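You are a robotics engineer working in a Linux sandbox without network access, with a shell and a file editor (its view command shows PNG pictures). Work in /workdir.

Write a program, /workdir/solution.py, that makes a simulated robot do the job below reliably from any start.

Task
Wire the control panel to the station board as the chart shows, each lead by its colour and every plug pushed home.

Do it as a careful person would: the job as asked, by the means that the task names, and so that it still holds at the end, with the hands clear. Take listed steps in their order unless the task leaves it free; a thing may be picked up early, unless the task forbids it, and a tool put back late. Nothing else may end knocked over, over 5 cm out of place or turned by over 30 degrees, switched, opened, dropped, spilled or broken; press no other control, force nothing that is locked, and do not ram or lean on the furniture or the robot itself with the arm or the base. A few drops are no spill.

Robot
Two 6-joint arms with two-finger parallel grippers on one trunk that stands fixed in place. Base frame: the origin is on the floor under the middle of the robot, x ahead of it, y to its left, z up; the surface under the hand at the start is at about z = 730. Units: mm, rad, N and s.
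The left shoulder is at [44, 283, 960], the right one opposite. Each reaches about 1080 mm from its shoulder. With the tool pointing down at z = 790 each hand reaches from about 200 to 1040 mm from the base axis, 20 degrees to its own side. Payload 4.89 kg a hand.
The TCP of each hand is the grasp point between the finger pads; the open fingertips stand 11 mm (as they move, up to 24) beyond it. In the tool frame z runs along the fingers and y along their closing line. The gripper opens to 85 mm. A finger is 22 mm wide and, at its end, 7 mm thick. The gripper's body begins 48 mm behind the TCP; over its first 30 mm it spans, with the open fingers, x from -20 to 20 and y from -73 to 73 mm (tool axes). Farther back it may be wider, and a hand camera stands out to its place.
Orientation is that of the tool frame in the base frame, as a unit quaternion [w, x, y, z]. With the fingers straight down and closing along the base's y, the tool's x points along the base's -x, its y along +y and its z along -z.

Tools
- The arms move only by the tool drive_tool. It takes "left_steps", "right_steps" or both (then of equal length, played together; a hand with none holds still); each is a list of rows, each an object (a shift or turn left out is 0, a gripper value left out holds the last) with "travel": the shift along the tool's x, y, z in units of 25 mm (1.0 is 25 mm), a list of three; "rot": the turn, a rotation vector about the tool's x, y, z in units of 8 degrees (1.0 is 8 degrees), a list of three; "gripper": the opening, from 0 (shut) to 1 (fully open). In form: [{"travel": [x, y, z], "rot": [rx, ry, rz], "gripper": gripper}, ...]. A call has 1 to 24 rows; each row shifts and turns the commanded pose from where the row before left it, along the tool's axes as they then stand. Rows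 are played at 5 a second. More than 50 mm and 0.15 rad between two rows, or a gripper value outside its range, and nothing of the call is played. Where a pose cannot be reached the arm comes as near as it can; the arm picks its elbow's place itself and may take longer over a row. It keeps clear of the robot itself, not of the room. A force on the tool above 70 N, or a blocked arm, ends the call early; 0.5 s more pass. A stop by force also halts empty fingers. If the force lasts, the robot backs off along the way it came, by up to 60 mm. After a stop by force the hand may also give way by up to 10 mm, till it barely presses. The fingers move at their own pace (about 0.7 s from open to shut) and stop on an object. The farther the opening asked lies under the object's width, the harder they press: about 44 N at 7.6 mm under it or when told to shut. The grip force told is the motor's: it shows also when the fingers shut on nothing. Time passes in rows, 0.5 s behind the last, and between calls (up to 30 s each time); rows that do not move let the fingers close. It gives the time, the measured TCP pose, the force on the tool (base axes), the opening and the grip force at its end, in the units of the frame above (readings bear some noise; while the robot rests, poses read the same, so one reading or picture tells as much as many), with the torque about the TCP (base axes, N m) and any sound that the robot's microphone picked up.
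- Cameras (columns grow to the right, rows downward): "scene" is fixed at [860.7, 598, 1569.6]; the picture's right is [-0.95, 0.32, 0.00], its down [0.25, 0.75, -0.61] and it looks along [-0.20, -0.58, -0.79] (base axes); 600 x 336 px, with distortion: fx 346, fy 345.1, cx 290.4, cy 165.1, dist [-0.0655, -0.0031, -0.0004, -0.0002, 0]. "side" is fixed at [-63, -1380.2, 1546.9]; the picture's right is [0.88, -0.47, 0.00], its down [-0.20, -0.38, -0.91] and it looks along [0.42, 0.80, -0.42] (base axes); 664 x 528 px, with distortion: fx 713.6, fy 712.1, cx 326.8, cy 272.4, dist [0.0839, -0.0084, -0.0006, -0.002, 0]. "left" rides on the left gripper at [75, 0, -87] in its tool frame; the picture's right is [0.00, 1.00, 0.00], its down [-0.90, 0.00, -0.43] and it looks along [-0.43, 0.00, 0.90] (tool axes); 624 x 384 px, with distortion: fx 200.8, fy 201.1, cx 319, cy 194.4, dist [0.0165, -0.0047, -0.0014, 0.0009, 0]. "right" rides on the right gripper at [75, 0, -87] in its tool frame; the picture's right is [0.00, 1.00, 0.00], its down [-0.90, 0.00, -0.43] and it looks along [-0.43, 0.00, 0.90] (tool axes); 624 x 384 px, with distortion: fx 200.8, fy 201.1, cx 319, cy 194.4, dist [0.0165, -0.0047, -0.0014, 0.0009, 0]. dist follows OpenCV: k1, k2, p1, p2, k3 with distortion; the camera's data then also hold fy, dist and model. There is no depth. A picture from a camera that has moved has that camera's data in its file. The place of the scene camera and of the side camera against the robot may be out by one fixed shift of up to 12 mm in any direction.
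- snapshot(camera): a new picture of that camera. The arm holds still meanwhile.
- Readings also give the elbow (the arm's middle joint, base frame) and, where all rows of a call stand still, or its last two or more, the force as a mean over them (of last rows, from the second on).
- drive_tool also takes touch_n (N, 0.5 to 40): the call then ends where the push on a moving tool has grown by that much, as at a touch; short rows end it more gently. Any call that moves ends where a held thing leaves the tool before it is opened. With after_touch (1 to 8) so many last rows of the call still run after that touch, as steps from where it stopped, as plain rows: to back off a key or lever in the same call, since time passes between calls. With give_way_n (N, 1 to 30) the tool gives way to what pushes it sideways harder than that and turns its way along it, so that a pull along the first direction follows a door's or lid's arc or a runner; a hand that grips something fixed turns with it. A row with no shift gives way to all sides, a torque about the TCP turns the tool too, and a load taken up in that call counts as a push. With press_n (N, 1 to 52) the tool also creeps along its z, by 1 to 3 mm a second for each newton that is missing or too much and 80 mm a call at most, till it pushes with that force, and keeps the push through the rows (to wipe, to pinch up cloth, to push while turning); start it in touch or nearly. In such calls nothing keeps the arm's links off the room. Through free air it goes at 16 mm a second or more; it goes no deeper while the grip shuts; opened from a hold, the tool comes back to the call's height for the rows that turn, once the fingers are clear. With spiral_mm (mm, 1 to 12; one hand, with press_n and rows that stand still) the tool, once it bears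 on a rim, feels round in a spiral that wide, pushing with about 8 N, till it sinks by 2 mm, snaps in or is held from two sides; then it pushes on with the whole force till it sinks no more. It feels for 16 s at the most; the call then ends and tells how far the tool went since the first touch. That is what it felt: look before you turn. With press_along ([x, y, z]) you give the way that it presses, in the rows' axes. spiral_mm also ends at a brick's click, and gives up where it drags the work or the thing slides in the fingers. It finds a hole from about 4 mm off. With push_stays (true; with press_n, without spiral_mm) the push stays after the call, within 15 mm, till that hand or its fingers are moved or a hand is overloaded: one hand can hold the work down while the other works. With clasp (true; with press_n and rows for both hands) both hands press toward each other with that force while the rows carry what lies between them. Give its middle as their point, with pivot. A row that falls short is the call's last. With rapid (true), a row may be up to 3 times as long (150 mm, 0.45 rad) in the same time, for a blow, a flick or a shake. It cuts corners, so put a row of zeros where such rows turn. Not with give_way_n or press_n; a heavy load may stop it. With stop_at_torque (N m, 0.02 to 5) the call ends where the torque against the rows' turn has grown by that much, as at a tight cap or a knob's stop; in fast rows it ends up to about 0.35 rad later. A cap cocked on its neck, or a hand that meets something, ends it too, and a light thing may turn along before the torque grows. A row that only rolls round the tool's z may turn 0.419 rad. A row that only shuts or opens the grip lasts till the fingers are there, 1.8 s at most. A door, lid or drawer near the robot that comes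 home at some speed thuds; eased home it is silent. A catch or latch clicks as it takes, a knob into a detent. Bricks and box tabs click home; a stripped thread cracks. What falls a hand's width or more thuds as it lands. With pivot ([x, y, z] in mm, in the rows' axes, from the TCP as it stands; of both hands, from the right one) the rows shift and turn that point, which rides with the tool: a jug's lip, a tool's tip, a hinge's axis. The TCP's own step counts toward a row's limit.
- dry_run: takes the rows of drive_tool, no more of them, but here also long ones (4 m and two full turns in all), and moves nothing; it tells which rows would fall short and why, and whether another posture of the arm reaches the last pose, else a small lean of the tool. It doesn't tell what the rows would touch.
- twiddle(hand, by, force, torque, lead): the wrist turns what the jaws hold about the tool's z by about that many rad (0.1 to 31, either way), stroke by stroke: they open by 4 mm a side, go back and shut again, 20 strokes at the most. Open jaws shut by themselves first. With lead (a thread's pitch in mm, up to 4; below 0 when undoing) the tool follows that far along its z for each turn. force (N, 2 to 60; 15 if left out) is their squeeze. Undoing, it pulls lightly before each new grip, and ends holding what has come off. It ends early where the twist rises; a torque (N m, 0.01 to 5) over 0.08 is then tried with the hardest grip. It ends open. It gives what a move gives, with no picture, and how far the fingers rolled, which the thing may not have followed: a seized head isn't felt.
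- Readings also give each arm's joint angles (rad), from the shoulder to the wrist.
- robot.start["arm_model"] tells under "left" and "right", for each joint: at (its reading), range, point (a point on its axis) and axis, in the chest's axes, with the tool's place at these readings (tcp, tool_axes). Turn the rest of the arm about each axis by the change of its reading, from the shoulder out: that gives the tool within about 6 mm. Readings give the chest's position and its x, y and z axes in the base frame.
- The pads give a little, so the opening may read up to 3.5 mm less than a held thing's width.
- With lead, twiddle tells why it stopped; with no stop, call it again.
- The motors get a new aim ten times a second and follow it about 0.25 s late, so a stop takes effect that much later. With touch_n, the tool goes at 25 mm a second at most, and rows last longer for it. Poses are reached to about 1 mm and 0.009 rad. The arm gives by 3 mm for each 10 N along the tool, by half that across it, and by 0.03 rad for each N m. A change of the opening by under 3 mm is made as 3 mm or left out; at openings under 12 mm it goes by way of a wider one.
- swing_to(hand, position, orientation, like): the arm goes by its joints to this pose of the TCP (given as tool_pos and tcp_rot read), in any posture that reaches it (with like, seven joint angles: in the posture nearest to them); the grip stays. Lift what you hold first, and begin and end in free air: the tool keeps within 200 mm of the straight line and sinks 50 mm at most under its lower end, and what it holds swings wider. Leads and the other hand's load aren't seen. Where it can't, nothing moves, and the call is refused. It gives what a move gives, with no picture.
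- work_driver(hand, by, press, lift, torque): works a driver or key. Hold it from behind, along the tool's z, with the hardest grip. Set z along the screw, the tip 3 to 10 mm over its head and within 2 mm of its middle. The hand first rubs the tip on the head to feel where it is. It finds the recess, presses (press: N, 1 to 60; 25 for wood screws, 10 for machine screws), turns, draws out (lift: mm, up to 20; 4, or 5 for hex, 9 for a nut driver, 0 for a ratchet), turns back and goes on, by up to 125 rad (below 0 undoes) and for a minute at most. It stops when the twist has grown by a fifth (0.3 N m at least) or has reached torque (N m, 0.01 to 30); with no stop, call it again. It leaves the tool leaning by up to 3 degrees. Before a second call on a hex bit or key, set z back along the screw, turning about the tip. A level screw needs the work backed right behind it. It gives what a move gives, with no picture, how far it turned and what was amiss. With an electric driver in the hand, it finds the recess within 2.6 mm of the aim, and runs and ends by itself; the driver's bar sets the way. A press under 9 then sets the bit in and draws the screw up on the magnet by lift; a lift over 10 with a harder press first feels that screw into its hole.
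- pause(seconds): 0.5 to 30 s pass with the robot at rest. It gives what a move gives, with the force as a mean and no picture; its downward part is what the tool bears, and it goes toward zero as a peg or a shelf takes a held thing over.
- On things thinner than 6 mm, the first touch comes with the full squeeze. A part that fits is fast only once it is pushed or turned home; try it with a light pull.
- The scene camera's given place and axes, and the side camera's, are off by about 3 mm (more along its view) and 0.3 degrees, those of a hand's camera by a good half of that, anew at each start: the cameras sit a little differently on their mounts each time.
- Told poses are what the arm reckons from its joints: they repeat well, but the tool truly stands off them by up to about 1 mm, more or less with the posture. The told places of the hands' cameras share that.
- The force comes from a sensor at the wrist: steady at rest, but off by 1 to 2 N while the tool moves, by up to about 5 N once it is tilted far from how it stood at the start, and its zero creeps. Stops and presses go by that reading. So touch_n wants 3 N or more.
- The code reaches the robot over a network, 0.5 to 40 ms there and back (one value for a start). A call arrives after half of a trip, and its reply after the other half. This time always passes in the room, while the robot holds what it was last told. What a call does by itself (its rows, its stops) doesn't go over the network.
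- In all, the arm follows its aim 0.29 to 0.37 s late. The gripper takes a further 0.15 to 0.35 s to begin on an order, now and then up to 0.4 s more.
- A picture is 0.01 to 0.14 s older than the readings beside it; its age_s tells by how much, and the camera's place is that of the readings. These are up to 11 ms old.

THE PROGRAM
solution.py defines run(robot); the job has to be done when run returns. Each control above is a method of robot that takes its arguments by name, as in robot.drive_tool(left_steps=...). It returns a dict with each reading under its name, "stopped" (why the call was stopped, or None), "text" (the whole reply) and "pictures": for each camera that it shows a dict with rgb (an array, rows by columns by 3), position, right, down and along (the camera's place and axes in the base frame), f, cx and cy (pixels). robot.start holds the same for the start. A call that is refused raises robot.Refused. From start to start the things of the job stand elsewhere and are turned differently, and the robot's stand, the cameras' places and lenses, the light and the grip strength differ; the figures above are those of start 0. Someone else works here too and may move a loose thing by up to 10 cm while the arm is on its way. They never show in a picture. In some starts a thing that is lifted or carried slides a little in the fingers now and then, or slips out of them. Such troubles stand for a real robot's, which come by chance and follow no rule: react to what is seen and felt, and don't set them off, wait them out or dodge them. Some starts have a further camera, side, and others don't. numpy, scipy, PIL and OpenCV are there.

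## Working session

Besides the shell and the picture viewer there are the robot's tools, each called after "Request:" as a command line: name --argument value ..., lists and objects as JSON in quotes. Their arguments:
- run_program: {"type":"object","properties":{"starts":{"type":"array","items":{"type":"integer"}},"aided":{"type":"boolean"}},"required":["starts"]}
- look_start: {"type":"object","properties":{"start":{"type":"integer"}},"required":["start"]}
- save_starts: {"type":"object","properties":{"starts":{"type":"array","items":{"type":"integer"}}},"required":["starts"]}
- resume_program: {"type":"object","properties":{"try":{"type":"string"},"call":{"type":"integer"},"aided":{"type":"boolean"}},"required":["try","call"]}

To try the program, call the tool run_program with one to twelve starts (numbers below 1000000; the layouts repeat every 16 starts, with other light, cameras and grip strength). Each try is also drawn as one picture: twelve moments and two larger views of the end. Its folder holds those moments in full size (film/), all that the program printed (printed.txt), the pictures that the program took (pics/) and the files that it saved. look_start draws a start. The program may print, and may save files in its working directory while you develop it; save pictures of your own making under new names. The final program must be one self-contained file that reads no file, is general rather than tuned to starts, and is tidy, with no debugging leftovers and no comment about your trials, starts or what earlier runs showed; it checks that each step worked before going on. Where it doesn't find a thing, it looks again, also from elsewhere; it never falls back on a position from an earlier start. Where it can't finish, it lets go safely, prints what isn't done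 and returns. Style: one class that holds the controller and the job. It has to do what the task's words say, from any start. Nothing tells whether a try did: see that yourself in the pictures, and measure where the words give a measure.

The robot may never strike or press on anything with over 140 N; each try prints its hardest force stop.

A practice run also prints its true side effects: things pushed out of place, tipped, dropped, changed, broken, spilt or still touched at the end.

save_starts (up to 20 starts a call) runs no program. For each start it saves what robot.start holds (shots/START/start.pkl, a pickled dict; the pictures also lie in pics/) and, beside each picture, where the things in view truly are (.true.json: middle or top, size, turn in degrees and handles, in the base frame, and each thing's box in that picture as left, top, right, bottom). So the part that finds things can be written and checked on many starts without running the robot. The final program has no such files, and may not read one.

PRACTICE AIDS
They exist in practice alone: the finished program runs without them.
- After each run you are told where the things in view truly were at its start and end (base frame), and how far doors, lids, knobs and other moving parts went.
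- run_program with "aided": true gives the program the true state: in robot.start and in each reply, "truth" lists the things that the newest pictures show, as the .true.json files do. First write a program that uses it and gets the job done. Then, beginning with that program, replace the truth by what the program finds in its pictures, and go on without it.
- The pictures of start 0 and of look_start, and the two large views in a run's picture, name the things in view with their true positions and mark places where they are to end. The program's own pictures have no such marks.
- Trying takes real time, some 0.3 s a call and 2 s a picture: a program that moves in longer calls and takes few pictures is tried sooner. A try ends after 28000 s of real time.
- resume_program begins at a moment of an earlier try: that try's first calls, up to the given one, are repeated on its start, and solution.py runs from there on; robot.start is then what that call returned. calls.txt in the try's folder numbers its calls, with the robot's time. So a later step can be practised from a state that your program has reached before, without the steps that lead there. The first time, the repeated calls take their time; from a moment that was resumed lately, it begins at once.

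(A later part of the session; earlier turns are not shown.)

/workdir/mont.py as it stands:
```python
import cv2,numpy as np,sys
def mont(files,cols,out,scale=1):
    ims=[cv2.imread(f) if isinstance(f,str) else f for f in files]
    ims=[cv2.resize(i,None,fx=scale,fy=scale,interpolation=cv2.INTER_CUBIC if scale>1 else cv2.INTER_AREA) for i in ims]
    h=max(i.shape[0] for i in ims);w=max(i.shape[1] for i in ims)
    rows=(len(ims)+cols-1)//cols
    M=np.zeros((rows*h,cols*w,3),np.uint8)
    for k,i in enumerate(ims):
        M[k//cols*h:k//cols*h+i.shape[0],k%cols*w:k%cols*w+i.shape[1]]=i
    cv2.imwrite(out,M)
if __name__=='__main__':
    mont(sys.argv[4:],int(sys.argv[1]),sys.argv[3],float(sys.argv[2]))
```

Request:
run_program --starts '[32,34,35,33]'

```text
start 32: the program ran to its end; ended at 401 s after 245 calls; force stops 0; side effects: none; picture: runs/011_start32/film.png
truly, at the start (base frame, mm): red lead middle [698.0, 92.0, 733.0]; red plug middle [653.0, 388.0, 737.0], turned -57.0 degrees; red plug middle [728.0, -202.0, 737.0], turned -23.0 degrees; black lead middle [518.0, -40.0, 733.0]; black plug middle [500.0, 260.0, 737.0], turned -33.0 degrees; black plug middle [533.0, -341.0, 737.0], turned -124.0 degrees; blue lead middle [702.0, 12.0, 733.0]; blue plug middle [693.0, 310.0, 737.0], turned -78.0 degrees; blue plug middle [713.0, -287.0, 737.0], turned -67.0 degrees; green lead middle [629.0, -73.0, 733.0]; green plug middle [670.0, 224.0, 737.0], turned -50.0 degrees; green plug middle [602.0, -372.0, 737.0], turned -86.0 degrees; yellow lead middle [658.0, 16.0, 733.0]; yellow plug middle [622.0, 311.0, 737.0], turned 36.0 degrees; yellow plug middle [651.0, -285.0, 737.0], turned -179.0 degrees
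truly, at the end (base frame, mm): red lead middle [653.0, 97.0, 741.0]; red plug middle [742.0, 294.0, 760.0], turned 36.0 degrees; red plug middle [742.0, -70.0, 759.0], turned 99.0 degrees; black lead middle [595.0, 117.0, 741.0]; black plug middle [742.0, 247.0, 760.0], turned 48.0 degrees; black plug middle [742.0, -15.0, 760.0], turned 47.0 degrees; blue lead middle [635.0, -15.0, 742.0]; blue plug middle [742.0, 200.0, 760.0], turned -39.0 degrees; blue plug middle [742.0, -180.0, 760.0], turned 92.0 degrees; green lead middle [618.0, -54.0, 742.0]; green plug middle [742.0, 153.0, 760.0], turned 28.0 degrees; green plug middle [741.0, -235.0, 761.0], turned -2.0 degrees; yellow lead middle [657.0, 13.0, 741.0]; yellow plug middle [742.0, 106.0, 760.0], turned 77.0 degrees; yellow plug middle [742.0, -125.0, 760.0], turned 23.0 degrees
home 10 fails 0 t 400.6 sounds []

start 34: the program ran to its end; ended at 410 s after 250 calls; force stops 0; side effects: none; picture: runs/011_start34/film.png
truly, at the start (base frame, mm): red lead middle [689.0, 172.0, 733.0]; red plug middle [672.0, 473.0, 737.0], turned -166.0 degrees; red plug middle [703.0, -128.0, 737.0], turned -17.0 degrees; black lead middle [622.0, 46.0, 733.0]; black plug middle [617.0, 347.0, 737.0], turned -35.0 degrees; black plug middle [625.0, -255.0, 737.0], turned -127.0 degrees; blue lead middle [805.0, 122.0, 733.0]; blue plug middle [806.0, 424.0, 737.0], turned -132.0 degrees; blue plug middle [802.0, -179.0, 737.0], turned -92.0 degrees; green lead middle [687.0, 103.0, 734.0]; green plug middle [757.0, 391.0, 737.0], turned 78.0 degrees; green plug middle [674.0, -197.0, 737.0], turned 97.0 degrees; yellow lead middle [738.0, 144.0, 733.0]; yellow plug middle [736.0,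 445.0, 737.0], turned 84.0 degrees; yellow plug middle [737.0, -158.0, 737.0], turned 93.0 degrees
truly, at the end (base frame, mm): red lead middle [712.0, 201.0, 742.0]; red plug middle [842.0, 394.0, 760.0], turned -164.0 degrees; red plug middle [842.0, 30.0, 760.0], turned 158.0 degrees; black lead middle [723.0, 171.0, 748.0]; black plug middle [842.0, 347.0, 760.0], turned 52.0 degrees; black plug middle [842.0, 85.0, 760.0], turned -106.0 degrees; blue lead middle [722.0, 90.0, 741.0]; blue plug middle [842.0, 300.0, 760.0], turned 84.0 degrees; blue plug middle [842.0, -80.0, 760.0], turned 141.0 degrees; green lead middle [715.0, 59.0, 743.0]; green plug middle [842.0, 253.0, 760.0], turned 6.0 degrees; green plug middle [842.0, -135.0, 760.0], turned -18.0 degrees; yellow lead middle [724.0, 83.0, 741.0]; yellow plug middle [842.0, 206.0, 760.0], turned 75.0 degrees; yellow plug middle [842.0, -25.0, 760.0], turned 62.0 degrees
home 10 fails 0 t 409.8 sounds []

start 35: the program ran to its end; ended at 466 s after 273 calls; force stops 0; side effects: none; picture: runs/011_start35/film.png
truly, at the start (base frame, mm): red lead middle [645.0, 223.0, 733.0]; red plug middle [631.0, 524.0, 737.0], turned -58.0 degrees; red plug middle [656.0, -78.0, 737.0], turned -53.0 degrees; black lead middle [558.0, 116.0, 733.0]; black plug middle [564.0, 417.0, 737.0], turned -37.0 degrees; black plug middle [551.0, -185.0, 737.0], turned -129.0 degrees; blue lead middle [758.0, 115.0, 733.0]; blue plug middle [755.0, 416.0, 737.0], turned -131.0 degrees; blue plug middle [759.0, -186.0, 737.0], turned -91.0 degrees; green lead middle [587.0, 181.0, 733.0]; green plug middle [585.0, 482.0, 737.0], turned -36.0 degrees; green plug middle [586.0, -120.0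, 737.0], turned -127.0 degrees; yellow lead middle [712.0, 219.0, 733.0]; yellow plug middle [714.0, 520.0, 737.0], turned -38.0 degrees; yellow plug middle [707.0, -82.0, 737.0], turned -113.0 degrees
truly, at the end (base frame, mm): red lead middle [661.0, 258.0, 741.0]; red plug middle [792.0, 444.0, 760.0], turned -171.0 degrees; red plug middle [792.0, 80.0, 760.0], turned -170.0 degrees; black lead middle [645.0, 254.0, 744.0]; black plug middle [792.0, 397.0, 761.0], turned -180.0 degrees; black plug middle [792.0, 135.0, 760.0], turned -102.0 degrees; blue lead middle [666.0, 155.0, 740.0]; blue plug middle [792.0, 350.0, 760.0], turned 79.0 degrees; blue plug middle [792.0, -30.0, 760.0], turned -18.0 degrees; green lead middle [666.0, 110.0, 745.0]; green plug middle [792.0, 303.0, 760.0], turned 151.0 degrees; green plug middle [792.0, -85.0, 760.0], turned 86.0 degrees; yellow lead middle [643.0, 136.0, 741.0]; yellow plug middle [792.0, 256.0, 760.0], turned 98.0 degrees; yellow plug middle [792.0, 25.0, 760.0], turned 177.0 degrees
home 10 fails 2 t 465.8 sounds []

start 33: the program ran to its end; ended at 418 s after 265 calls; force stops 0; side effects: none; picture: runs/011_start33/film.png
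truly, at the start (base frame, mm): red lead middle [606.0, 94.0, 733.0]; red plug middle [600.0, 395.0, 737.0], turned -60.0 degrees; red plug middle [609.0, -207.0, 737.0], turned -55.0 degrees; black lead middle [566.0, 191.0, 733.0]; black plug middle [551.0, 491.0, 737.0], turned -33.0 degrees; black plug middle [579.0, -110.0, 737.0], turned -125.0 degrees; blue lead middle [703.0, 120.0, 733.0]; blue plug middle [724.0, 410.0, 737.0], turned -57.0 degrees; blue plug middle [730.0, -172.0, 737.0], turned -28.0 degrees; green lead middle [544.0, 18.0, 733.0]; green plug middle [546.0, 319.0, 737.0], turned -36.0 degrees; green plug middle [540.0, -284.0, 737.0], turned -128.0 degrees; yellow lead middle [741.0, 189.0, 733.0]; yellow plug middle [748.0, 489.0, 737.0], turned -69.0 degrees; yellow plug middle [712.0, -109.0, 737.0], turned -105.0 degrees
truly, at the end (base frame, mm): red lead middle [612.0, 208.0, 742.0]; red plug middle [742.0, 394.0, 760.0], turned 35.0 degrees; red plug middle [742.0, 30.0, 760.0], turned 176.0 degrees; black lead middle [595.0, 222.0, 741.0]; black plug middle [742.0, 347.0, 760.0], turned 74.0 degrees; black plug middle [742.0, 85.0, 759.0], turned 176.0 degrees; blue lead middle [622.0, 103.0, 739.0]; blue plug middle [742.0, 300.0, 759.0], turned 81.0 degrees; blue plug middle [742.0, -80.0, 760.0], turned 96.0 degrees; green lead middle [616.0, 59.0, 743.0]; green plug middle [742.0, 253.0, 760.0], turned -172.0 degrees; green plug middle [742.0, -135.0, 760.0], turned -143.0 degrees; yellow lead middle [628.0, 71.0, 741.0]; yellow plug middle [742.0, 206.0, 760.0], turned -12.0 degrees; yellow plug middle [742.0, -25.0, 759.0], turned 99.0 degrees
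home 10 fails 1 t 418.3 sounds []
```

```bash
cd /workdir && wc -l main.py debug.py && cat main.py
```

```text
  929 main.py
   64 debug.py
  993 total
"""Wire the control panel to the station board as the chart shows.

The hand cameras find the two boxes, their sockets and the chart. Then, plug by plug, a hand looks, grips the
plug from above, carries it low to its socket and presses it in till it snaps. Lengths are in mm, angles in rad.
A pose is [x, y, z, yaw, roll, lean]: yaw is the heading of a held plug's pin, roll tips the hand about that
heading, and lean tips the fingers forward along it.
"""
from itertools import product
from types import SimpleNamespace

import cv2
import numpy as np
from scipy import ndimage
from scipy.optimize import least_squares, linear_sum_assignment
from scipy.spatial.transform import Rotation

HANDS = {'left': 1, 'right': -1}
UP = np.array([0.0, 0.0, 1.0])
FINGERS_DOWN = np.diag([-1.0, 1.0, -1.0])

# The robot.
FULL_OPENING = 85.0
FINGERTIP = 24.5
WRIST, WRIST_OFFSET, WRIST_REACH, WRIST_TURN = 242.0, 134.0, 876.0, 2.9

# The things of the job.
NOMINAL_TABLE = 730.0
LEADS = 5
PLUG_LENGTH, PLUG_WIDTH, PIN = 26.0, 14.0, 10.0
BOX_HEIGHT, BOX_DEPTH = 62.0, 200.0
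COLOUR_NAMES = {0: 'red', 25: 'orange', 50: 'yellow', 130: 'green', 220: 'blue', 285: 'purple'}

# The way of working.
HOVER, CARRY = 88.0, 44.0
STANDOFF = 6.0
POKE, POKE_PITCH, POKES = 5.5, 2.3, 20
SEATING_FORCE, MOST_FORCE = 18.0, 44.0
ROUNDS = 70


class Unfinished(Exception):
    """The job cannot go on."""


# ---------------------------------------------------------------- geometry

def heading(angle):
    return np.array([np.cos(angle), np.sin(angle), 0.0])


def wrap(angle):
    return (angle + np.pi) % (2 * np.pi) - np.pi


def ramp(value, low, high):
    return np.clip((value - low) / (high - low), 0.0, 1.0)


def make_pose(place, yaw=0.0, roll=0.0, lean=0.0):
    return np.array([*place, yaw, roll, lean], float)


def shifted(pose, shift):
    return pose + np.r_[shift, 0, 0, 0]


def axes_of(pose):
    return Rotation.from_euler('ZXY', [pose[3], pose[4], -pose[5]]).as_matrix() @ FINGERS_DOWN


def grid(origin, down, right, rows, columns):
    """Points of a plane, by rows and columns."""
    return np.asarray(origin, float) + np.multiply.outer(rows, down)[:, None] + np.multiply.outer(columns, right)[None]


def make_block(foot, yaw, width, depth, height):
    """An upright block, given by the middle of its front's lower edge and the heading from there inward."""
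    return SimpleNamespace(foot=np.array(foot, float), yaw=yaw, normal=heading(yaw), left=heading(yaw + np.pi / 2),
                           width=width, depth=depth, height=height)


def block_frame(block):
    """A block's middle, axes and half sizes."""
    half = np.array([block.depth, block.width, block.height]) / 2
    return block.foot + block.normal * half[0] + UP * half[2], np.array([block.normal, block.left, UP]), half


def clearance(points, blocks):
    """The least distance of the points from the blocks; below 0 where one is inside."""
    return min((np.abs((points - middle) @ axes.T) - half).max(-1).min()
               for middle, axes, half in map(block_frame, blocks))


def hidden_by(block, eye, points, margin=3.0):
    """Which of the points an eye sees only through the block."""
    middle, axes, half = block_frame(block)
    start, ray = axes @ (eye - middle), (points - eye) @ axes.T
    ray[np.abs(ray) < 1e-6] = 1e-6
    low, high = (-half - margin - start) / ray, (half + margin - start) / ray
    enter = np.minimum(low, high).max(-1)
    return (enter < np.maximum(low, high).min(-1)) & (enter < 1.02)


def hand_outline(opening):
    """Points on the fingers, their links and the camera, in the tool's axes."""
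    back = np.array([0, 7, 14, 20, 29, 37.5, 42, 46, 51, 58, 65, 78, 92, 120])
    outer = np.interp(back, [0, 20, 37.5, 51, 92, 120], np.r_[opening / 2 + np.array([7, 10, 14, 32]), 66, 73])
    thick = np.interp(back, [51, 92], [11, 20])
    links = [(along * x, side * y, FINGERTIP - z) for x, y, z in zip(thick, outer, back)
             for along in (-1, 0, 1) for side in (-1, 1)]
    pads = [(x, side * opening / 2, FINGERTIP) for x in (-11, 0, 11) for side in (-1, 1)]
    return np.array(links + pads + list(product((55, 95), (-25, 25), (-70, -100))), float)


# ---------------------------------------------------------------- pictures

def make_view(picture, fingertip):
    """A hand picture with its pinhole model, and the row from which the fingers are in the way."""
    u, _, vt = np.linalg.svd(np.array([picture['right'], picture['down'], picture['along']], float))
    view = SimpleNamespace(
        rgb=np.asarray(picture['rgb'], np.float32), place=np.array(picture['position'], float), axes=u @ vt,
        focus=np.array([picture['f'], picture.get('fy', picture['f'])], float),
        centre=np.array([picture['cx'], picture['cy']], float),
        dist=np.array(picture.get('dist', np.zeros(5)), float))
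    view.free_rows = project(view, fingertip)[1] - 1
    return view


def project(view, points):
    """The pixels of base-frame points; what lies far outside the picture gets a negative place."""
    local = (np.asarray(points, float) - view.place) @ view.axes.T
    depth = np.maximum(local[..., 2], 1e-3)
    x, y = np.clip(local[..., 0] / depth, -9, 9), np.clip(local[..., 1] / depth, -9, 9)
    k1, k2, p1, p2, k3 = view.dist
    r2 = x * x + y * y
    radial = 1 + r2 * (k1 + r2 * (k2 + r2 * k3))
    bent = np.stack([x * radial + 2 * p1 * x * y + p2 * (r2 + 2 * x * x),
                     y * radial + 2 * p2 * x * y + p1 * (r2 + 2 * y * y)], -1)
    return np.where(np.asarray(r2)[..., None] < 4.5, bent * view.focus + view.centre, -100.0)


def sample(view, points):
    """The colours at a grid of points, and which of them the camera sees past the fingers."""
    pixels = project(view, points).astype(np.float32)
    u, v = pixels[..., 0], pixels[..., 1]
    colours = cv2.remap(view.rgb, u, v, cv2.INTER_LINEAR, borderMode=cv2.BORDER_REPLICATE)
    return colours, (u > 1) & (u < view.rgb.shape[1] - 2) & (v > 1) & (v < view.free_rows)


def hsv(colours):
    """Hue in degrees, saturation and brightness."""
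    return cv2.split(cv2.cvtColor(np.ascontiguousarray(colours, np.float32), cv2.COLOR_RGB2HSV))


def hue_gap(hue, other):
    return np.abs((hue - other + 180) % 360 - 180)


def disk(size):
    size = int(round(size)) | 1
    return cv2.getStructuringElement(cv2.MORPH_ELLIPSE, (size, size))


def opened(mask, size):
    return cv2.morphologyEx(mask.astype(np.uint8), cv2.MORPH_OPEN, disk(size)) > 0


def closed(mask, size):
    return cv2.morphologyEx(mask.astype(np.uint8), cv2.MORPH_CLOSE, disk(size)) > 0


def grey_gains(colours, where):
    """Gains that make the prevailing grey among these colours neutral and as bright as 1."""
    pixels = colours[where] if where.sum() > 50 else colours.reshape(-1, 3)
    top = pixels.max(1)
    grey = (top - pixels.min(1) < 0.22 * top) & (top > 0.5 * np.median(top))
    return 1 / np.maximum(np.median(pixels[grey] if grey.sum() > 50 else pixels, 0), 1)


def is_grey(colours):
    _, saturation, value = hsv(colours)
    return (saturation < 0.22) & (value > 0.25)


def is_panel(colours):
    red, green, _ = cv2.split(colours)
    return (colours.max(-1) < 0.42) & (red < 0.25) & (green > 0.9 * red)


def is_wood(colours):
    hue, saturation, value = hsv(colours)
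    return (hue_gap(hue, 32) < 16) & (saturation > 0.33) & (value > 0.12)


# ---------------------------------------------------------------- boxes, table and sockets

def fit_line(x, y, tolerance):
    """The line x = a + b y that most of the points lie on, and which of them do."""
    best = np.zeros(len(x), bool)
    for slope in np.arange(-0.5, 0.5, 0.01):
        offset = x - slope * y
        order = np.sort(offset)
        first = np.argmax(np.searchsorted(order, order + 2 * tolerance) - np.arange(len(order)))
        near = np.abs(offset - order[first] - tolerance) <= tolerance
        if near.sum() > best.sum():
            best = near
    b, a = np.polyfit(y[best], x[best], 1)
    return a, b, best


def find_box(view, table_z, looks_like, step=2.5):
    """A box on the grey table, from the foot of its front, or None."""
    points = grid([0, 0, table_z], [1, 0, 0], [0, 1, 0], np.arange(400, 1100, step), np.arange(-700, 800, step))
    colours, seen = sample(view, points)
    gains = grey_gains(colours, seen)
    colours = cv2.GaussianBlur(colours * gains, (0, 0), 0.8)
    solid = opened(closed(looks_like(colours), 6 / step) & seen, 22 / step)
    table = closed(is_grey(colours) & seen, 22 / step)
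    gap = int(12 / step)
    foot = solid & ~np.roll(solid, 1, 0) & np.roll(table, gap, 0) & np.roll(table, 3 * gap, 0)
    labels, _ = ndimage.label(solid)
    foot &= labels == np.argmax(np.bincount(labels[foot], minlength=1))
    if foot.sum() * step < 80:
        return None
    x, y = points[foot][:, 0] - step / 2, points[foot][:, 1]
    a, b, on_line = fit_line(x, y, 1.2 * step)
    middle = np.median(y[on_line])
    box = make_block([a + b * middle, middle, table_z], -np.arctan(b), 0.0, BOX_DEPTH, BOX_HEIGHT)
    along = np.arange(-400.0, 400.0)
    colours, seen = sample(view, grid(box.foot, UP, box.left, np.arange(8.0, 22.0), along))
    runs, _ = ndimage.label(ndimage.binary_closing((looks_like(colours * gains) & seen).mean(0) > 0.4, np.ones(45)))
    span = along[runs == runs[len(along) // 2]]
    box.foot, box.width = box.foot + box.left * span.mean(), span[-1] - span[0]
    return box if 200 < box.width < 450 else None


def find_table(view, box):
    """How far the table reaches from a box's foot: to the front (below 0), to the left and to the right."""
    rows, columns = np.arange(-600.0, -30.0, 3), np.arange(-1000.0, 1000.0, 3)
    colours, seen = sample(view, grid(box.foot, box.normal, box.left, rows, columns))
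    table = opened(closed(is_grey(colours * grey_gains(colours, seen)) & seen, 7), 15)
    labels, _ = ndimage.label(table)
    table &= labels == np.argmax(np.bincount(labels[-40:][table[-40:]], minlength=1))
    if not table.any():
        return None
    across = table[table.sum(1) > 0.6 * table.sum(1).max()].mean(0) > 0.5
    deep = table[:, across].mean(1) > 0.5
    return SimpleNamespace(front=rows[deep][0] + 10, left=columns[across][-1], right=columns[across][0])


def spot_sockets(view, box):
    """The pixels of a row of evenly spaced sockets on a box's front, from left to right."""
    points = grid(box.foot, UP, box.left, np.arange(52, 6, -0.5), np.arange(box.width / 2 + 10, -box.width / 2 - 10, -0.5))
    colours, seen = sample(view, points)
    level = np.log(cv2.GaussianBlur(colours[..., 0], (0, 0), 1) + 12)
    radius = np.hypot(*np.mgrid[-18:19, -18:19]) / 2

    def mean(image, inner, outer):
        kernel = ((radius >= inner) & (radius < outer)).astype(np.float32)
        return cv2.filter2D(image, -1, kernel / kernel.sum(), borderType=cv2.BORDER_REPLICATE)

    around = mean(level, 6, 9)
    spread = np.sqrt(np.maximum(mean(level * level, 6, 9) - around ** 2, 0))
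    score = (np.maximum(mean(level, 2.4, 4.4) - around, around - mean(level, 0, 2.8)) - spread) * seen
    score = cv2.GaussianBlur(score, (0, 0), 1)
    near = np.sqrt(np.clip(cv2.dilate(score, np.ones((11, 9))), 0, 0.5))
    combs = []
    for pitch in range(60, (score.shape[1] - 20) // (LEADS - 1)):
        room = score.shape[1] - pitch * (LEADS - 1)
        total = sum(near[:, k * pitch:k * pitch + room] for k in range(LEADS))
        row, first = np.mean(np.nonzero(total >= total.max() - 1e-3), 1).astype(int)
        combs.append((total.max(), pitch, row, first))
    _, pitch, row, first = max(combs)
    spots = []
    for column in first + pitch * np.arange(LEADS):
        window = np.s_[max(row - 11, 0):row + 12, max(column - 13, 0):column + 14]
        weight = np.maximum(score[window] - 0.6 * score[window].max(), 1e-9)
        spots.append(np.tensordot(weight, points[window], 2) / weight.sum())
    return project(view, spots)


def locate_sockets(views, box):
    """The sockets' places and the front's heading, from several views, or None where these disagree."""
    pixels = np.array([spot_sockets(view, box) for view in views])

    def row_of(fit):
        return fit[:3] + np.outer((LEADS - 1) / 2 - np.arange(LEADS), fit[4] * heading(fit[3] + np.pi / 2))

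    fit = least_squares(lambda fit: (np.array([project(view, row_of(fit)) for view in views]) - pixels).ravel(),
                        [*(box.foot + UP * box.height / 2), box.yaw, box.width / 6],
                        x_scale=[1, 1, 1, 0.01, 0.3], loss='cauchy', f_scale=0.5)
    if np.percentile(np.abs(fit.fun), 80) > 0.8 or abs((fit.x[:3] - box.foot) @ box.normal) > 20:
< truncated lines 316-677 >
..., _) in matches.items() for lead, number in enumerate(numbers)]

    # ------------------------------------------------------------ what lies on the table

    def lookout(self, hand):
        """The pose from which a hand sees its half of the table."""
        box = self.boxes['left']
        edge = self.edges.left if hand == 'left' else self.edges.right
        return self.facing(box, 110, edge - HANDS[hand] * 160, 230)

    def to_edge(self, points):
        """How far inside the table's front and side edges the points lie."""
        box = self.boxes['left']
        ahead, left = (points - box.foot) @ box.normal, (points - box.foot) @ box.left
        return np.minimum(ahead - self.edges.front, np.minimum(self.edges.left - left, left - self.edges.right))

    def fixtures(self):
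        """The boxes, and the plugs that are in them."""
        return list(self.boxes.values()) + [plug_block(socket.place - socket.box.normal * PLUG_LENGTH / 2, socket.box.yaw)
                                            for socket in self.sockets if socket.home]

    def table_grid(self, hand, pose, step, reach=(-200, 140, 310)):
        """Points at the height of a lying plug's middle around a pose, and a test for those that show the table."""
        origin = np.r_[pose[:2], self.table_z[hand] + PLUG_WIDTH / 2]
        points = grid(origin, heading(pose[3]), heading(pose[3] + np.pi / 2),
                      np.arange(reach[1], reach[0], -step), np.arange(reach[2], -reach[2], -step))

        def on_table(view):
            beyond = points + (points - view.place) * PLUG_WIDTH / 2 / (view.place[2] - origin[2])
            hidden = np.any([hidden_by(block, view.place, points) for block in self.fixtures()], 0)
            return (self.to_edge(beyond) > 3) & ~hidden

        return points, on_table

    def scan(self, hand, step, **reach):
        """Take a picture, and find in it the leads and the loose plugs around the hand."""
        view = self.look(hand)
        points, on_table = self.table_grid(hand, self.aim[hand], step, **reach)
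        maps, seen = lead_maps(view, points, on_table(view), self.hues, step)
        scene = SimpleNamespace(points=points, step=step, maps=maps, seen=seen, plugs=[], others=[])
        for lead, layer in enumerate(maps):
            others = [ramp(other - (0.25 if hue is None else 0), 0.25, 0.45)
                      for k, (other, hue) in enumerate(zip(maps, self.hues)) if k != lead]
            scene.others.append(np.max(others, 0))
            if self.open_sockets(lead):
                for plug in find_plugs(view.place, points, layer, np.maximum(0.8 * scene.others[lead], ~seen), step):
                    plug.lead, plug.scene = lead, scene
                    scene.plugs.append(plug)
        return scene

    def open_sockets(self, lead=None):
        return [socket for socket in self.sockets if not socket.home and lead in (None, socket.lead)]

    def loose_plugs(self, scenes):
        """The loose plugs in the scenes, each with the socket that it is to go to."""
        loose = []
        for lead in range(LEADS):
            sockets = self.open_sockets(lead)
            plugs = distinct([plug for scene in scenes for plug in scene.plugs if plug.lead == lead])[:len(sockets)]
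            distances = np.array([[np.sum((plug.place - socket.place) ** 2) for socket in sockets] for plug in plugs])
            for k, number in zip(*linear_sum_assignment(distances.reshape(len(plugs), len(sockets)))):
                plugs[k].socket = sockets[number]
            loose += plugs
        return loose

    def urgency(self, plug, loose):
        """Lower for a plug that should go in sooner: before other cords cover it, and without covering others."""
        socket, box = plug.socket, plug.socket.box
        outward = box.left * HANDS[socket.hand]
        cost = 2.0 * max(socket.failures - 1, 0) + 0.003 * ((plug.place - box.foot) @ (outward - box.normal))
        for other in loose:
            if other.lead == plug.lead and other is not plug:
                cost += 0.7 * (self.to_edge(other.place) < min(50, self.to_edge(plug.place)))
            elif other is not plug and other.socket.box is box:
                cost += (ramp((other.place - socket.place) @ outward, 45, 0)
                         * ramp((box.foot - other.place) @ box.normal, 260, 60) * 1.5)
        return cost

    # ------------------------------------------------------------ one plug

    def socket_pose(self, socket, lean, held):
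        """The pose in which a plug, held with its middle at held in the tool's axes, is home."""
        box = socket.box
        pose = make_pose(socket.place - box.normal * PLUG_LENGTH / 2, box.yaw, 0.0, lean)
        return shifted(pose, (np.median(box.offsets, 0) if box.offsets else 0) - axes_of(pose) @ held)

    def lean_for(self, hand, socket):
        """The least lean with which a hand reaches a socket, or None."""
        leans = np.radians(np.arange(0, 28, 3))
        return next((lean for lean in leans if self.reaches(hand, self.socket_pose(socket, lean, [-4, 0, 20]))), None)

    def plan_grip(self, hand, plug, lean):
        """The best way to take a lying plug clear of what is around it, or None."""
        scene = plug.scene
        blocks = self.fixtures() + [plug_block(other.place, other.yaw) for other in scene.plugs if other is not plug]
        cords = scene.points[scene.others[plug.lead] > 0.5] - plug.place
        along, across = cords @ heading(plug.yaw), np.abs(cords @ heading(plug.yaw + np.pi / 2))
        yaw = self.within_turn(hand, make_pose(plug.place, plug.yaw, 0.0, lean))[3]
        options = []
        for roll, opening, gap, shift in product(np.radians([0, 6, -6, 12, -12, 17, -17, 22, -22]), (30, 25, 21),
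                                                 (2.0, 5.0), (-4, -9)):
            pose = make_pose(plug.place + heading(plug.yaw) * (shift + 10 * lean), yaw, roll, lean)
            axes = axes_of(pose)
            depth = (PLUG_WIDTH / 2 - gap - 11 * abs(axes[2, 0]) - (opening / 2 + 7) * abs(axes[2, 1])) / -axes[2, 2]
            pose = shifted(pose, axes[:, 2] * (depth - FINGERTIP))
            rise = PLUG_WIDTH / 2 * (np.cos(roll) + abs(np.sin(roll)) - 1)
            room = clearance(pose[:3] + hand_outline(opening) @ axes.T, blocks)
            if depth + rise < -1 or room < 2 or not self.reaches(hand, pose):
                continue
            level = np.abs(along - shift) < 13
            over = np.sum(level & (across < PLUG_WIDTH / 2 - 2)) * scene.step ** 2
            beside = np.sum(level & (across < opening / 2 + 3)) * scene.step ** 2
            cost = (abs(roll) * 4 + (30 - opening) * 0.08 + (-4 - shift) * 0.15 + 0.5 * max(3 - depth - rise, 0)
                    + 0.6 * max(5 - room, 0) + 6 * ramp(over, 8, 30) + (gap < 4) * 2.5 * ramp(beside, 4, 20))
            options.append(SimpleNamespace(cost=cost, pose=pose, opening=opening,
                                           held=axes.T @ (plug.place + UP * rise - pose[:3]) * [1, 0, 1]))
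        return min(options, key=lambda grip: grip.cost, default=None)

    def look_closely(self, hand, plug, lean):
        """Hover over a plug and find it again from there, or None."""
        for _ in range(3):
            above = np.r_[(plug.place + heading(plug.yaw) * 10)[:2], self.table_z[hand] + HOVER]
            if not self.travel(hand, self.within_turn(hand, make_pose(above, plug.yaw, 0.0, lean)), 30):
                return None
            found = [other for other in self.scan(hand, 0.8, reach=(-95, 45, 75)).plugs if other.lead == plug.lead]
            if not found:
                return None
            earlier, plug = plug, min(found, key=lambda other: np.linalg.norm(other.place - plug.place) + 60 * other.misfit)
            if np.linalg.norm(plug.place - earlier.place) < 15 and abs(wrap(plug.yaw - earlier.yaw)) < 0.4:
                return plug
        return None

    def holds_plug(self, hand):
        return abs(self.width(hand) - PLUG_WIDTH) < 1.6

    def take(self, hand, grip):
        """Come down over a plug, grip it and lift it; tells whether the fingers hold it and nothing else."""
        drop = UP * (self.aim[hand][2] - grip.pose[2])
        if self.move(hand, shifted(grip.pose, drop), opening=grip.opening):
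            self.feel(hand, -drop, 8.0)
            if self.measured(hand)[2] < grip.pose[2] + 3.5:
                self.set_opening(hand, 0)
                grip.held += axes_of(grip.pose).T @ (grip.pose - self.measured(hand))[:3] * [1, 0, 1]
                if self.holds_plug(hand) and not self.feel(hand, UP * CARRY, 12.0):
                    return self.holds_plug(hand)
        return False

    def let_go(self, hand, opening=26):
        if self.width(hand) < opening - 3:
            self.set_opening(hand, opening)
        self.move(hand, shifted(self.aim[hand], UP * max(self.table_z[hand] + HOVER - self.aim[hand][2], 0)))

    def way_across(self, start, end, box, height):
        """Poses from over one pose to over another, at a height, keeping off the boxes' fronts."""
        start, end = [shifted(pose, UP * (height - pose[2])) for pose in (start, end)]
        clear = [shifted(pose, -box.normal * max(55 + (pose[:3] - box.foot) @ box.normal, 0)) for pose in (start, end)]
        return [start, *clear, end]

    def insert(self, hand, socket, grip):
        """Carry the held plug to its socket and push it home; tells whether it snapped in."""
        box = socket.box
        home = self.socket_pose(socket, grip.pose[5], grip.held)
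        ready = shifted(home, -box.normal * (PIN + STANDOFF))
        if not self.move(hand, *self.way_across(self.aim[hand], ready, box, ready[2] + 20), ready, step=25.0):
            return False
        since, resting = len(self.sounds), self.force(hand)
        if self.holds_plug(hand) and self.find_hole(hand, box, resting, since) and self.push_home(hand, box, resting, since):
            known = np.median(box.offsets, 0) if box.offsets else 0
            box.offsets.append(known + (self.measured(hand) - home)[:3])
            return True
        self.move(hand, shifted(self.aim[hand], box.normal * ((ready - self.aim[hand])[:3] @ box.normal - 6)), step=4.0)
        return False

    def find_hole(self, hand, box, resting, since):
        """Touch the box with the pin, and poke around that spot till the pin sinks in."""
        for _ in range(3):
            if not self.feel(hand, box.normal * (STANDOFF + PIN), 4.0, step=0.7) or not self.holds_plug(hand):
                return False
            contact = self.aim[hand]
            if not self.move(hand, shifted(contact, box.normal * POKE), step=2.0, firm=True):
                return False
            if (resting - self.force(hand)) @ box.normal > 4 or self.heard('snap', since):
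                break
        spots = [POKE_PITCH * (box.left * column * 0.87 + UP * (row + column % 2 / 2))
                 for column, row in product(range(-3, 4), range(-4, 4))]
        spots.sort(key=lambda spot: np.hypot(spot @ box.left * (1.7 if box.offsets else 1.05), spot[2]))

        def sunk():
            return (self.measured(hand) - contact)[:3] @ box.normal

        def poke(spot):
            clear = [shifted(self.aim[hand], -box.normal * (POKE + 4)), shifted(contact, spot - box.normal * 4)]
            return (self.move(hand, *clear, step=10.0)
                    and self.move(hand, shifted(contact, spot + box.normal * POKE), step=2.5, firm=True))

        depths = [sunk()]
        for spot in spots[1:POKES]:
            if max(depths) > min(*depths, 0.4) + 1.2:
                break
            if not poke(spot):
                return False
            depths.append(sunk())
        deepest = int(np.argmax(depths))
        return max(depths) > min(*depths, 0.4) + 1.2 and (deepest == len(depths) - 1 or poke(spots[deepest]))

    def push_home(self, hand, box, resting, since):
        """Push straight on, step by step, till the plug has snapped in and sits firm; then ease off."""
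        for _ in range(8):
            push = (resting - self.force(hand)) @ box.normal
            if push > (SEATING_FORCE if self.heard('snap', since) else MOST_FORCE):
                break
            yielded = (self.measured(hand) - self.aim[hand])[:3]
            sideways = yielded - box.normal * (yielded @ box.normal)
            if not self.move(hand, shifted(self.aim[hand], box.normal * 2.5 + sideways * 0.7), step=1.5, firm=True):
                break
        self.move(hand, make_pose(self.measured(hand)[:3], *self.aim[hand][3:]), firm=True)
        return self.heard('snap', since)

    def put_back(self, hand, grip):
        """Lay a held plug down near where it was taken."""
        if self.width(hand) > 3:
            box = self.boxes[hand]
            spot = make_pose(grip.pose[:3], grip.pose[3], 0.0, grip.pose[5])
            way = self.way_across(self.aim[hand], spot, box, self.table_z[hand] + FINGERTIP + CARRY + 3)[:-1]
            if self.move(hand, *way, step=25.0):
                self.feel(hand, -UP * CARRY, 6.0)

    def wire_plug(self, plug):
        """Try once to get a loose plug into its socket."""
        socket = plug.socket
        hand = socket.hand
        lean = self.lean_for(hand, socket)
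        plug = self.look_closely(hand, plug, lean)
        grip = plug and self.plan_grip(hand, plug, lean)
        if grip and self.take(hand, grip):
            socket.home = self.insert(hand, socket, grip)
            if not socket.home:
                self.put_back(hand, grip)
        self.let_go(hand)
        socket.failures += not socket.home

    # ------------------------------------------------------------ the whole job

    def wire(self):
        for _ in range(ROUNDS):
            if not self.open_sockets():
                return
            for hand in HANDS:
                self.travel(hand, self.lookout(hand), FULL_OPENING)
            loose = self.loose_plugs([self.scan(hand, 1.5) for hand in HANDS])
            loose = [plug for plug in loose if plug.socket.failures < 4]
            if not loose:
                return
            self.wire_plug(min(loose, key=lambda plug: self.urgency(plug, loose)))

    def describe(self, socket):
        hue = self.hues[socket.lead]
        colour = 'black' if hue is None else COLOUR_NAMES[min(COLOUR_NAMES, key=lambda known: hue_gap(known, hue))]
        return f'the {colour} lead is not home in the {socket.box.name}'

    def run(self):
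        try:
            self.survey()
            self.wire()
        except (Unfinished, self.robot.Refused) as reason:
            print('Stopped:', reason)
        for hand in HANDS:
            self.let_go(hand)
            if self.edges:
                self.travel(hand, self.lookout(hand))
        for socket in self.open_sockets():
            print('Not done:', self.describe(socket))


def run(robot):
    Wiring(robot).run()
```

```bash
cd /workdir && cat debug.py && cat summ.py && cat seg.py && cat rv.py && ls runs && python summ.py runs/011_start3*
```

```text
# ======================= DEBUG (development only)
import pickle as _pk
_Base = Wiring
def _r(x, n=1): return np.round(np.asarray(x, float), n).tolist()
def _nm(self, lead):
    h = self.hues[lead]
    return 'black' if h is None else COLOUR_NAMES[min(COLOUR_NAMES, key=lambda k: hue_gap(k, h))]
class Wiring(_Base):
    n = 0; calls = 0; stat = ''; peak = 0; since = 0
    def log(self, *a):
        with open('log.txt', 'a') as f: print('%6.1f c%d' % (self.state['time_s'], self.calls), *a, file=f)
    def drive(self, hand, rows, **o):
        ok = super().drive(hand, rows, **o)
        self.calls += (len(rows) + 23) // 24
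        extra = [l for l in self.state['text'].split('\n') if not l.startswith(('left_', 'right_', 'chest', 'time', 'left joints', 'right joints'))]
        p = self.measured(hand)
        if not self.heard('snap', self.since): self.peak = max(self.peak, -self.force(hand)[0])
        if 'left the tool' in self.state['text']: self.stat += ' SLIP'
        self.log('  ', hand[0], len(rows), list(o), _r(p[:3]), _r(np.degrees(p[3:]), 0), 'F', self.state[hand + '_force'], 'w', self.width(hand), extra or '')
        return ok
    def look(self, hand):
        v = super().look(hand); self.calls += 1; self.n += 1
        d = dict(vars(v)); d['rgb'] = v.rgb.astype(np.uint8)
        _pk.dump(dict(view=d, hand=hand, aim=self.aim[hand], meas=self.measured(hand), table_z=dict(self.table_z), boxes=self.boxes, edges=self.edges, hues=self.hues, sockets=self.sockets, column=self.column), open('v%03d.pkl' % self.n, 'wb'))
        self.log('look', self.n, hand)
        return v
    def survey(self):
        super().survey()
        self.log('SURVEY table', self.table_z, self.edges, _r([h or -1 for h in self.hues]))
        for b in self.boxes.values(): self.log(b.name, _r(b.foot), _r(np.degrees(b.yaw), 2), b.width, _r(b.places[0]), _r(b.places[-1]))
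        self.log([(_nm(self, s.lead), s.box.name, _r(s.place[1], 0)) for s in self.sockets])
    def loose_plugs(self, scenes):
        l = super().loose_plugs(scenes)
        self.log('LOOSE %d/%d' % (len(l), len(self.open_sockets())), ' '.join('%s%s(%d,%d,%d,%.2f)' % (_nm(self, p.lead)[:3], p.socket.hand[0].upper(), *p.place[:2], np.degrees(p.yaw), p.misfit) for p in l))
        return l
    def plan_grip(self, hand, plug, lean):
        g = super().plan_grip(hand, plug, lean)
        self.log('GRIP', _r(plug.place), _r(np.degrees(plug.yaw)), _r(plug.misfit, 2), g and (_r(g.cost, 2), _r(g.pose[:3]), _r(np.degrees(g.pose[3:])), g.opening, _r(g.held)))
        self.stat += ' nogrip' if g is None else ' c%.1f' % g.cost
        return g
    def find_hole(self, hand, box, resting, since):
        if DEBUG_INHAND: self.look(hand)
        c = self.calls; r = super().find_hole(hand, box, resting, since)
        self.log('HOLE', r, 'pokes', (self.calls - c) // 2); self.stat += ' p%d%s' % ((self.calls - c) // 2, '' if r else 'X')
        return r
    def push_home(self, hand, box, resting, since):
        self.peak = -self.force(hand)[0]; self.since = since; r = super().push_home(hand, box, resting, since)
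        self.log('PUSH', r); self.stat += ' f%d%s' % (self.peak, '' if r else 'X')
        return r
    def take(self, hand, grip):
        r = super().take(hand, grip)
        if not r: self.stat += ' takeX(w%.0f)' % self.width(hand)
        return r
    def wire_plug(self, plug):
        s = plug.socket; self.log('WIRE', _nm(self, plug.lead), s.box.name)
        self.stat = ''
        super().wire_plug(plug)
        self.log('RESULT', _nm(self, plug.lead), s.box.name, s.home, self.stat, _r(s.box.offsets[-1]) if s.home else '')
    def run(self):
        super().run()
        print('home', sum(s.home for s in self.sockets), 'fails', sum(s.failures for s in self.sockets), 't', self.state['time_s'], 'sounds', [s[7:] for s in self.sounds if s != 'heard: snap'])
DEBUG_INHAND = True
import sys,re
from rv import log
for d in sys.argv[1:]:
    o=[]
    for l in log(d):
        m=re.match(r'\s*([\d.]+) c\d+ RESULT (\w+) (\w+) (\w+) *([^\[]*)(\[.*)?',l)
        if m: o.append('%s%s%s %s'%('' if m[4]=='True' else '@%d!'%float(m[1]),m[2][:3],m[3][0].upper(),m[5].strip().replace('c0.0 ','').replace('p1 ','')))
        m=re.match(r'\s*([\d.]+) c\d+ NOTE (.*)',l)
        if m: o.append('@%d<%s>'%(float(m[1]),m[2]))
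    print(d.split('start')[1],'|'.join(o))
import sys,re
from rv import log
d=sys.argv[1]
for rng in sys.argv[2:]:
    a,b=map(float,rng.split('-'))
    for l in log(d):
        if l and a<=float(l[:7])<=b:
            l=re.sub(r"; the commanded pose is now the measured one|stopped in row | \((left|right) hand\)|np.float64",'',l).replace(', ',',').replace('-0.0','0').replace('.0,',',').replace('.0]',']')
            print(' '.join(l.split())[:230])
    print()
import pickle,re,sys,glob,numpy as np,cv2
from types import SimpleNamespace as NS
from mont import mont
def load(d,n):
    r=pickle.load(open(f'{d}/v{int(n):03d}.pkl','rb')); v=NS(**r['view']); v.rgb=v.rgb.astype(np.float32); r['view']=v; return NS(**r)
def img(v,g=.7): return (255*(v.rgb[::-1,::-1,::-1]/255.)**g).astype(np.uint8).copy()
def log(d): return open(f'{d}/log.txt').read().split('\n')
if __name__=='__main__':
    d=sys.argv[1]; ims=[]
    for n in sys.argv[4:]:
        im=img(load(d,n).view); cv2.putText(im,n,(5,20),0,.7,(255,0,255),2); ims.append(im)
    mont(ims,int(sys.argv[2]),'v/a.png',float(sys.argv[3]))
002_start0
003_start0
004_start0
005_start0
006_start16
006_start17
006_start18
006_start19
006_start20
006_start21
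006_start22
006_start23
007_start24
007_start25
007_start27
007_start29
008_start0
009_start32
009_start34
009_start35
010_start34
011_start32
011_start33
011_start34
011_start35
32 redB c2.6 f18|bluB c1.5 f13|yelB f18|greP c0.5 f8|bluP c0.2 f8|yelP f10|blaP f9|redP f18|blaB p2 f15|greB p2 f22
33 @62!yelB c1.6 SLIP takeX(w0)|yelB c3.1 f8|yelP f17|bluB c3.5 p3 f18|bluP c2.6 f20|blaB f14|redB p3 f14|redP c0.5 f11|greB f16|greP f15|blaP f15
34 bluP c0.5 f18|greP c0.5 f16|bluB c0.4 p6 f15|yelB f20|redB f19|blaP f10|yelP f13|blaB c0.4 f19|greB f11|redP f17
35 bluP c0.4 f7|yelB f17|redB f12|bluB f20|yelP f14|@259!greB c0.0|greP p2 f14|greB f17|@355!redP takeX(w14)|redP f13|blaB c0.1 f20|blaP f8
```

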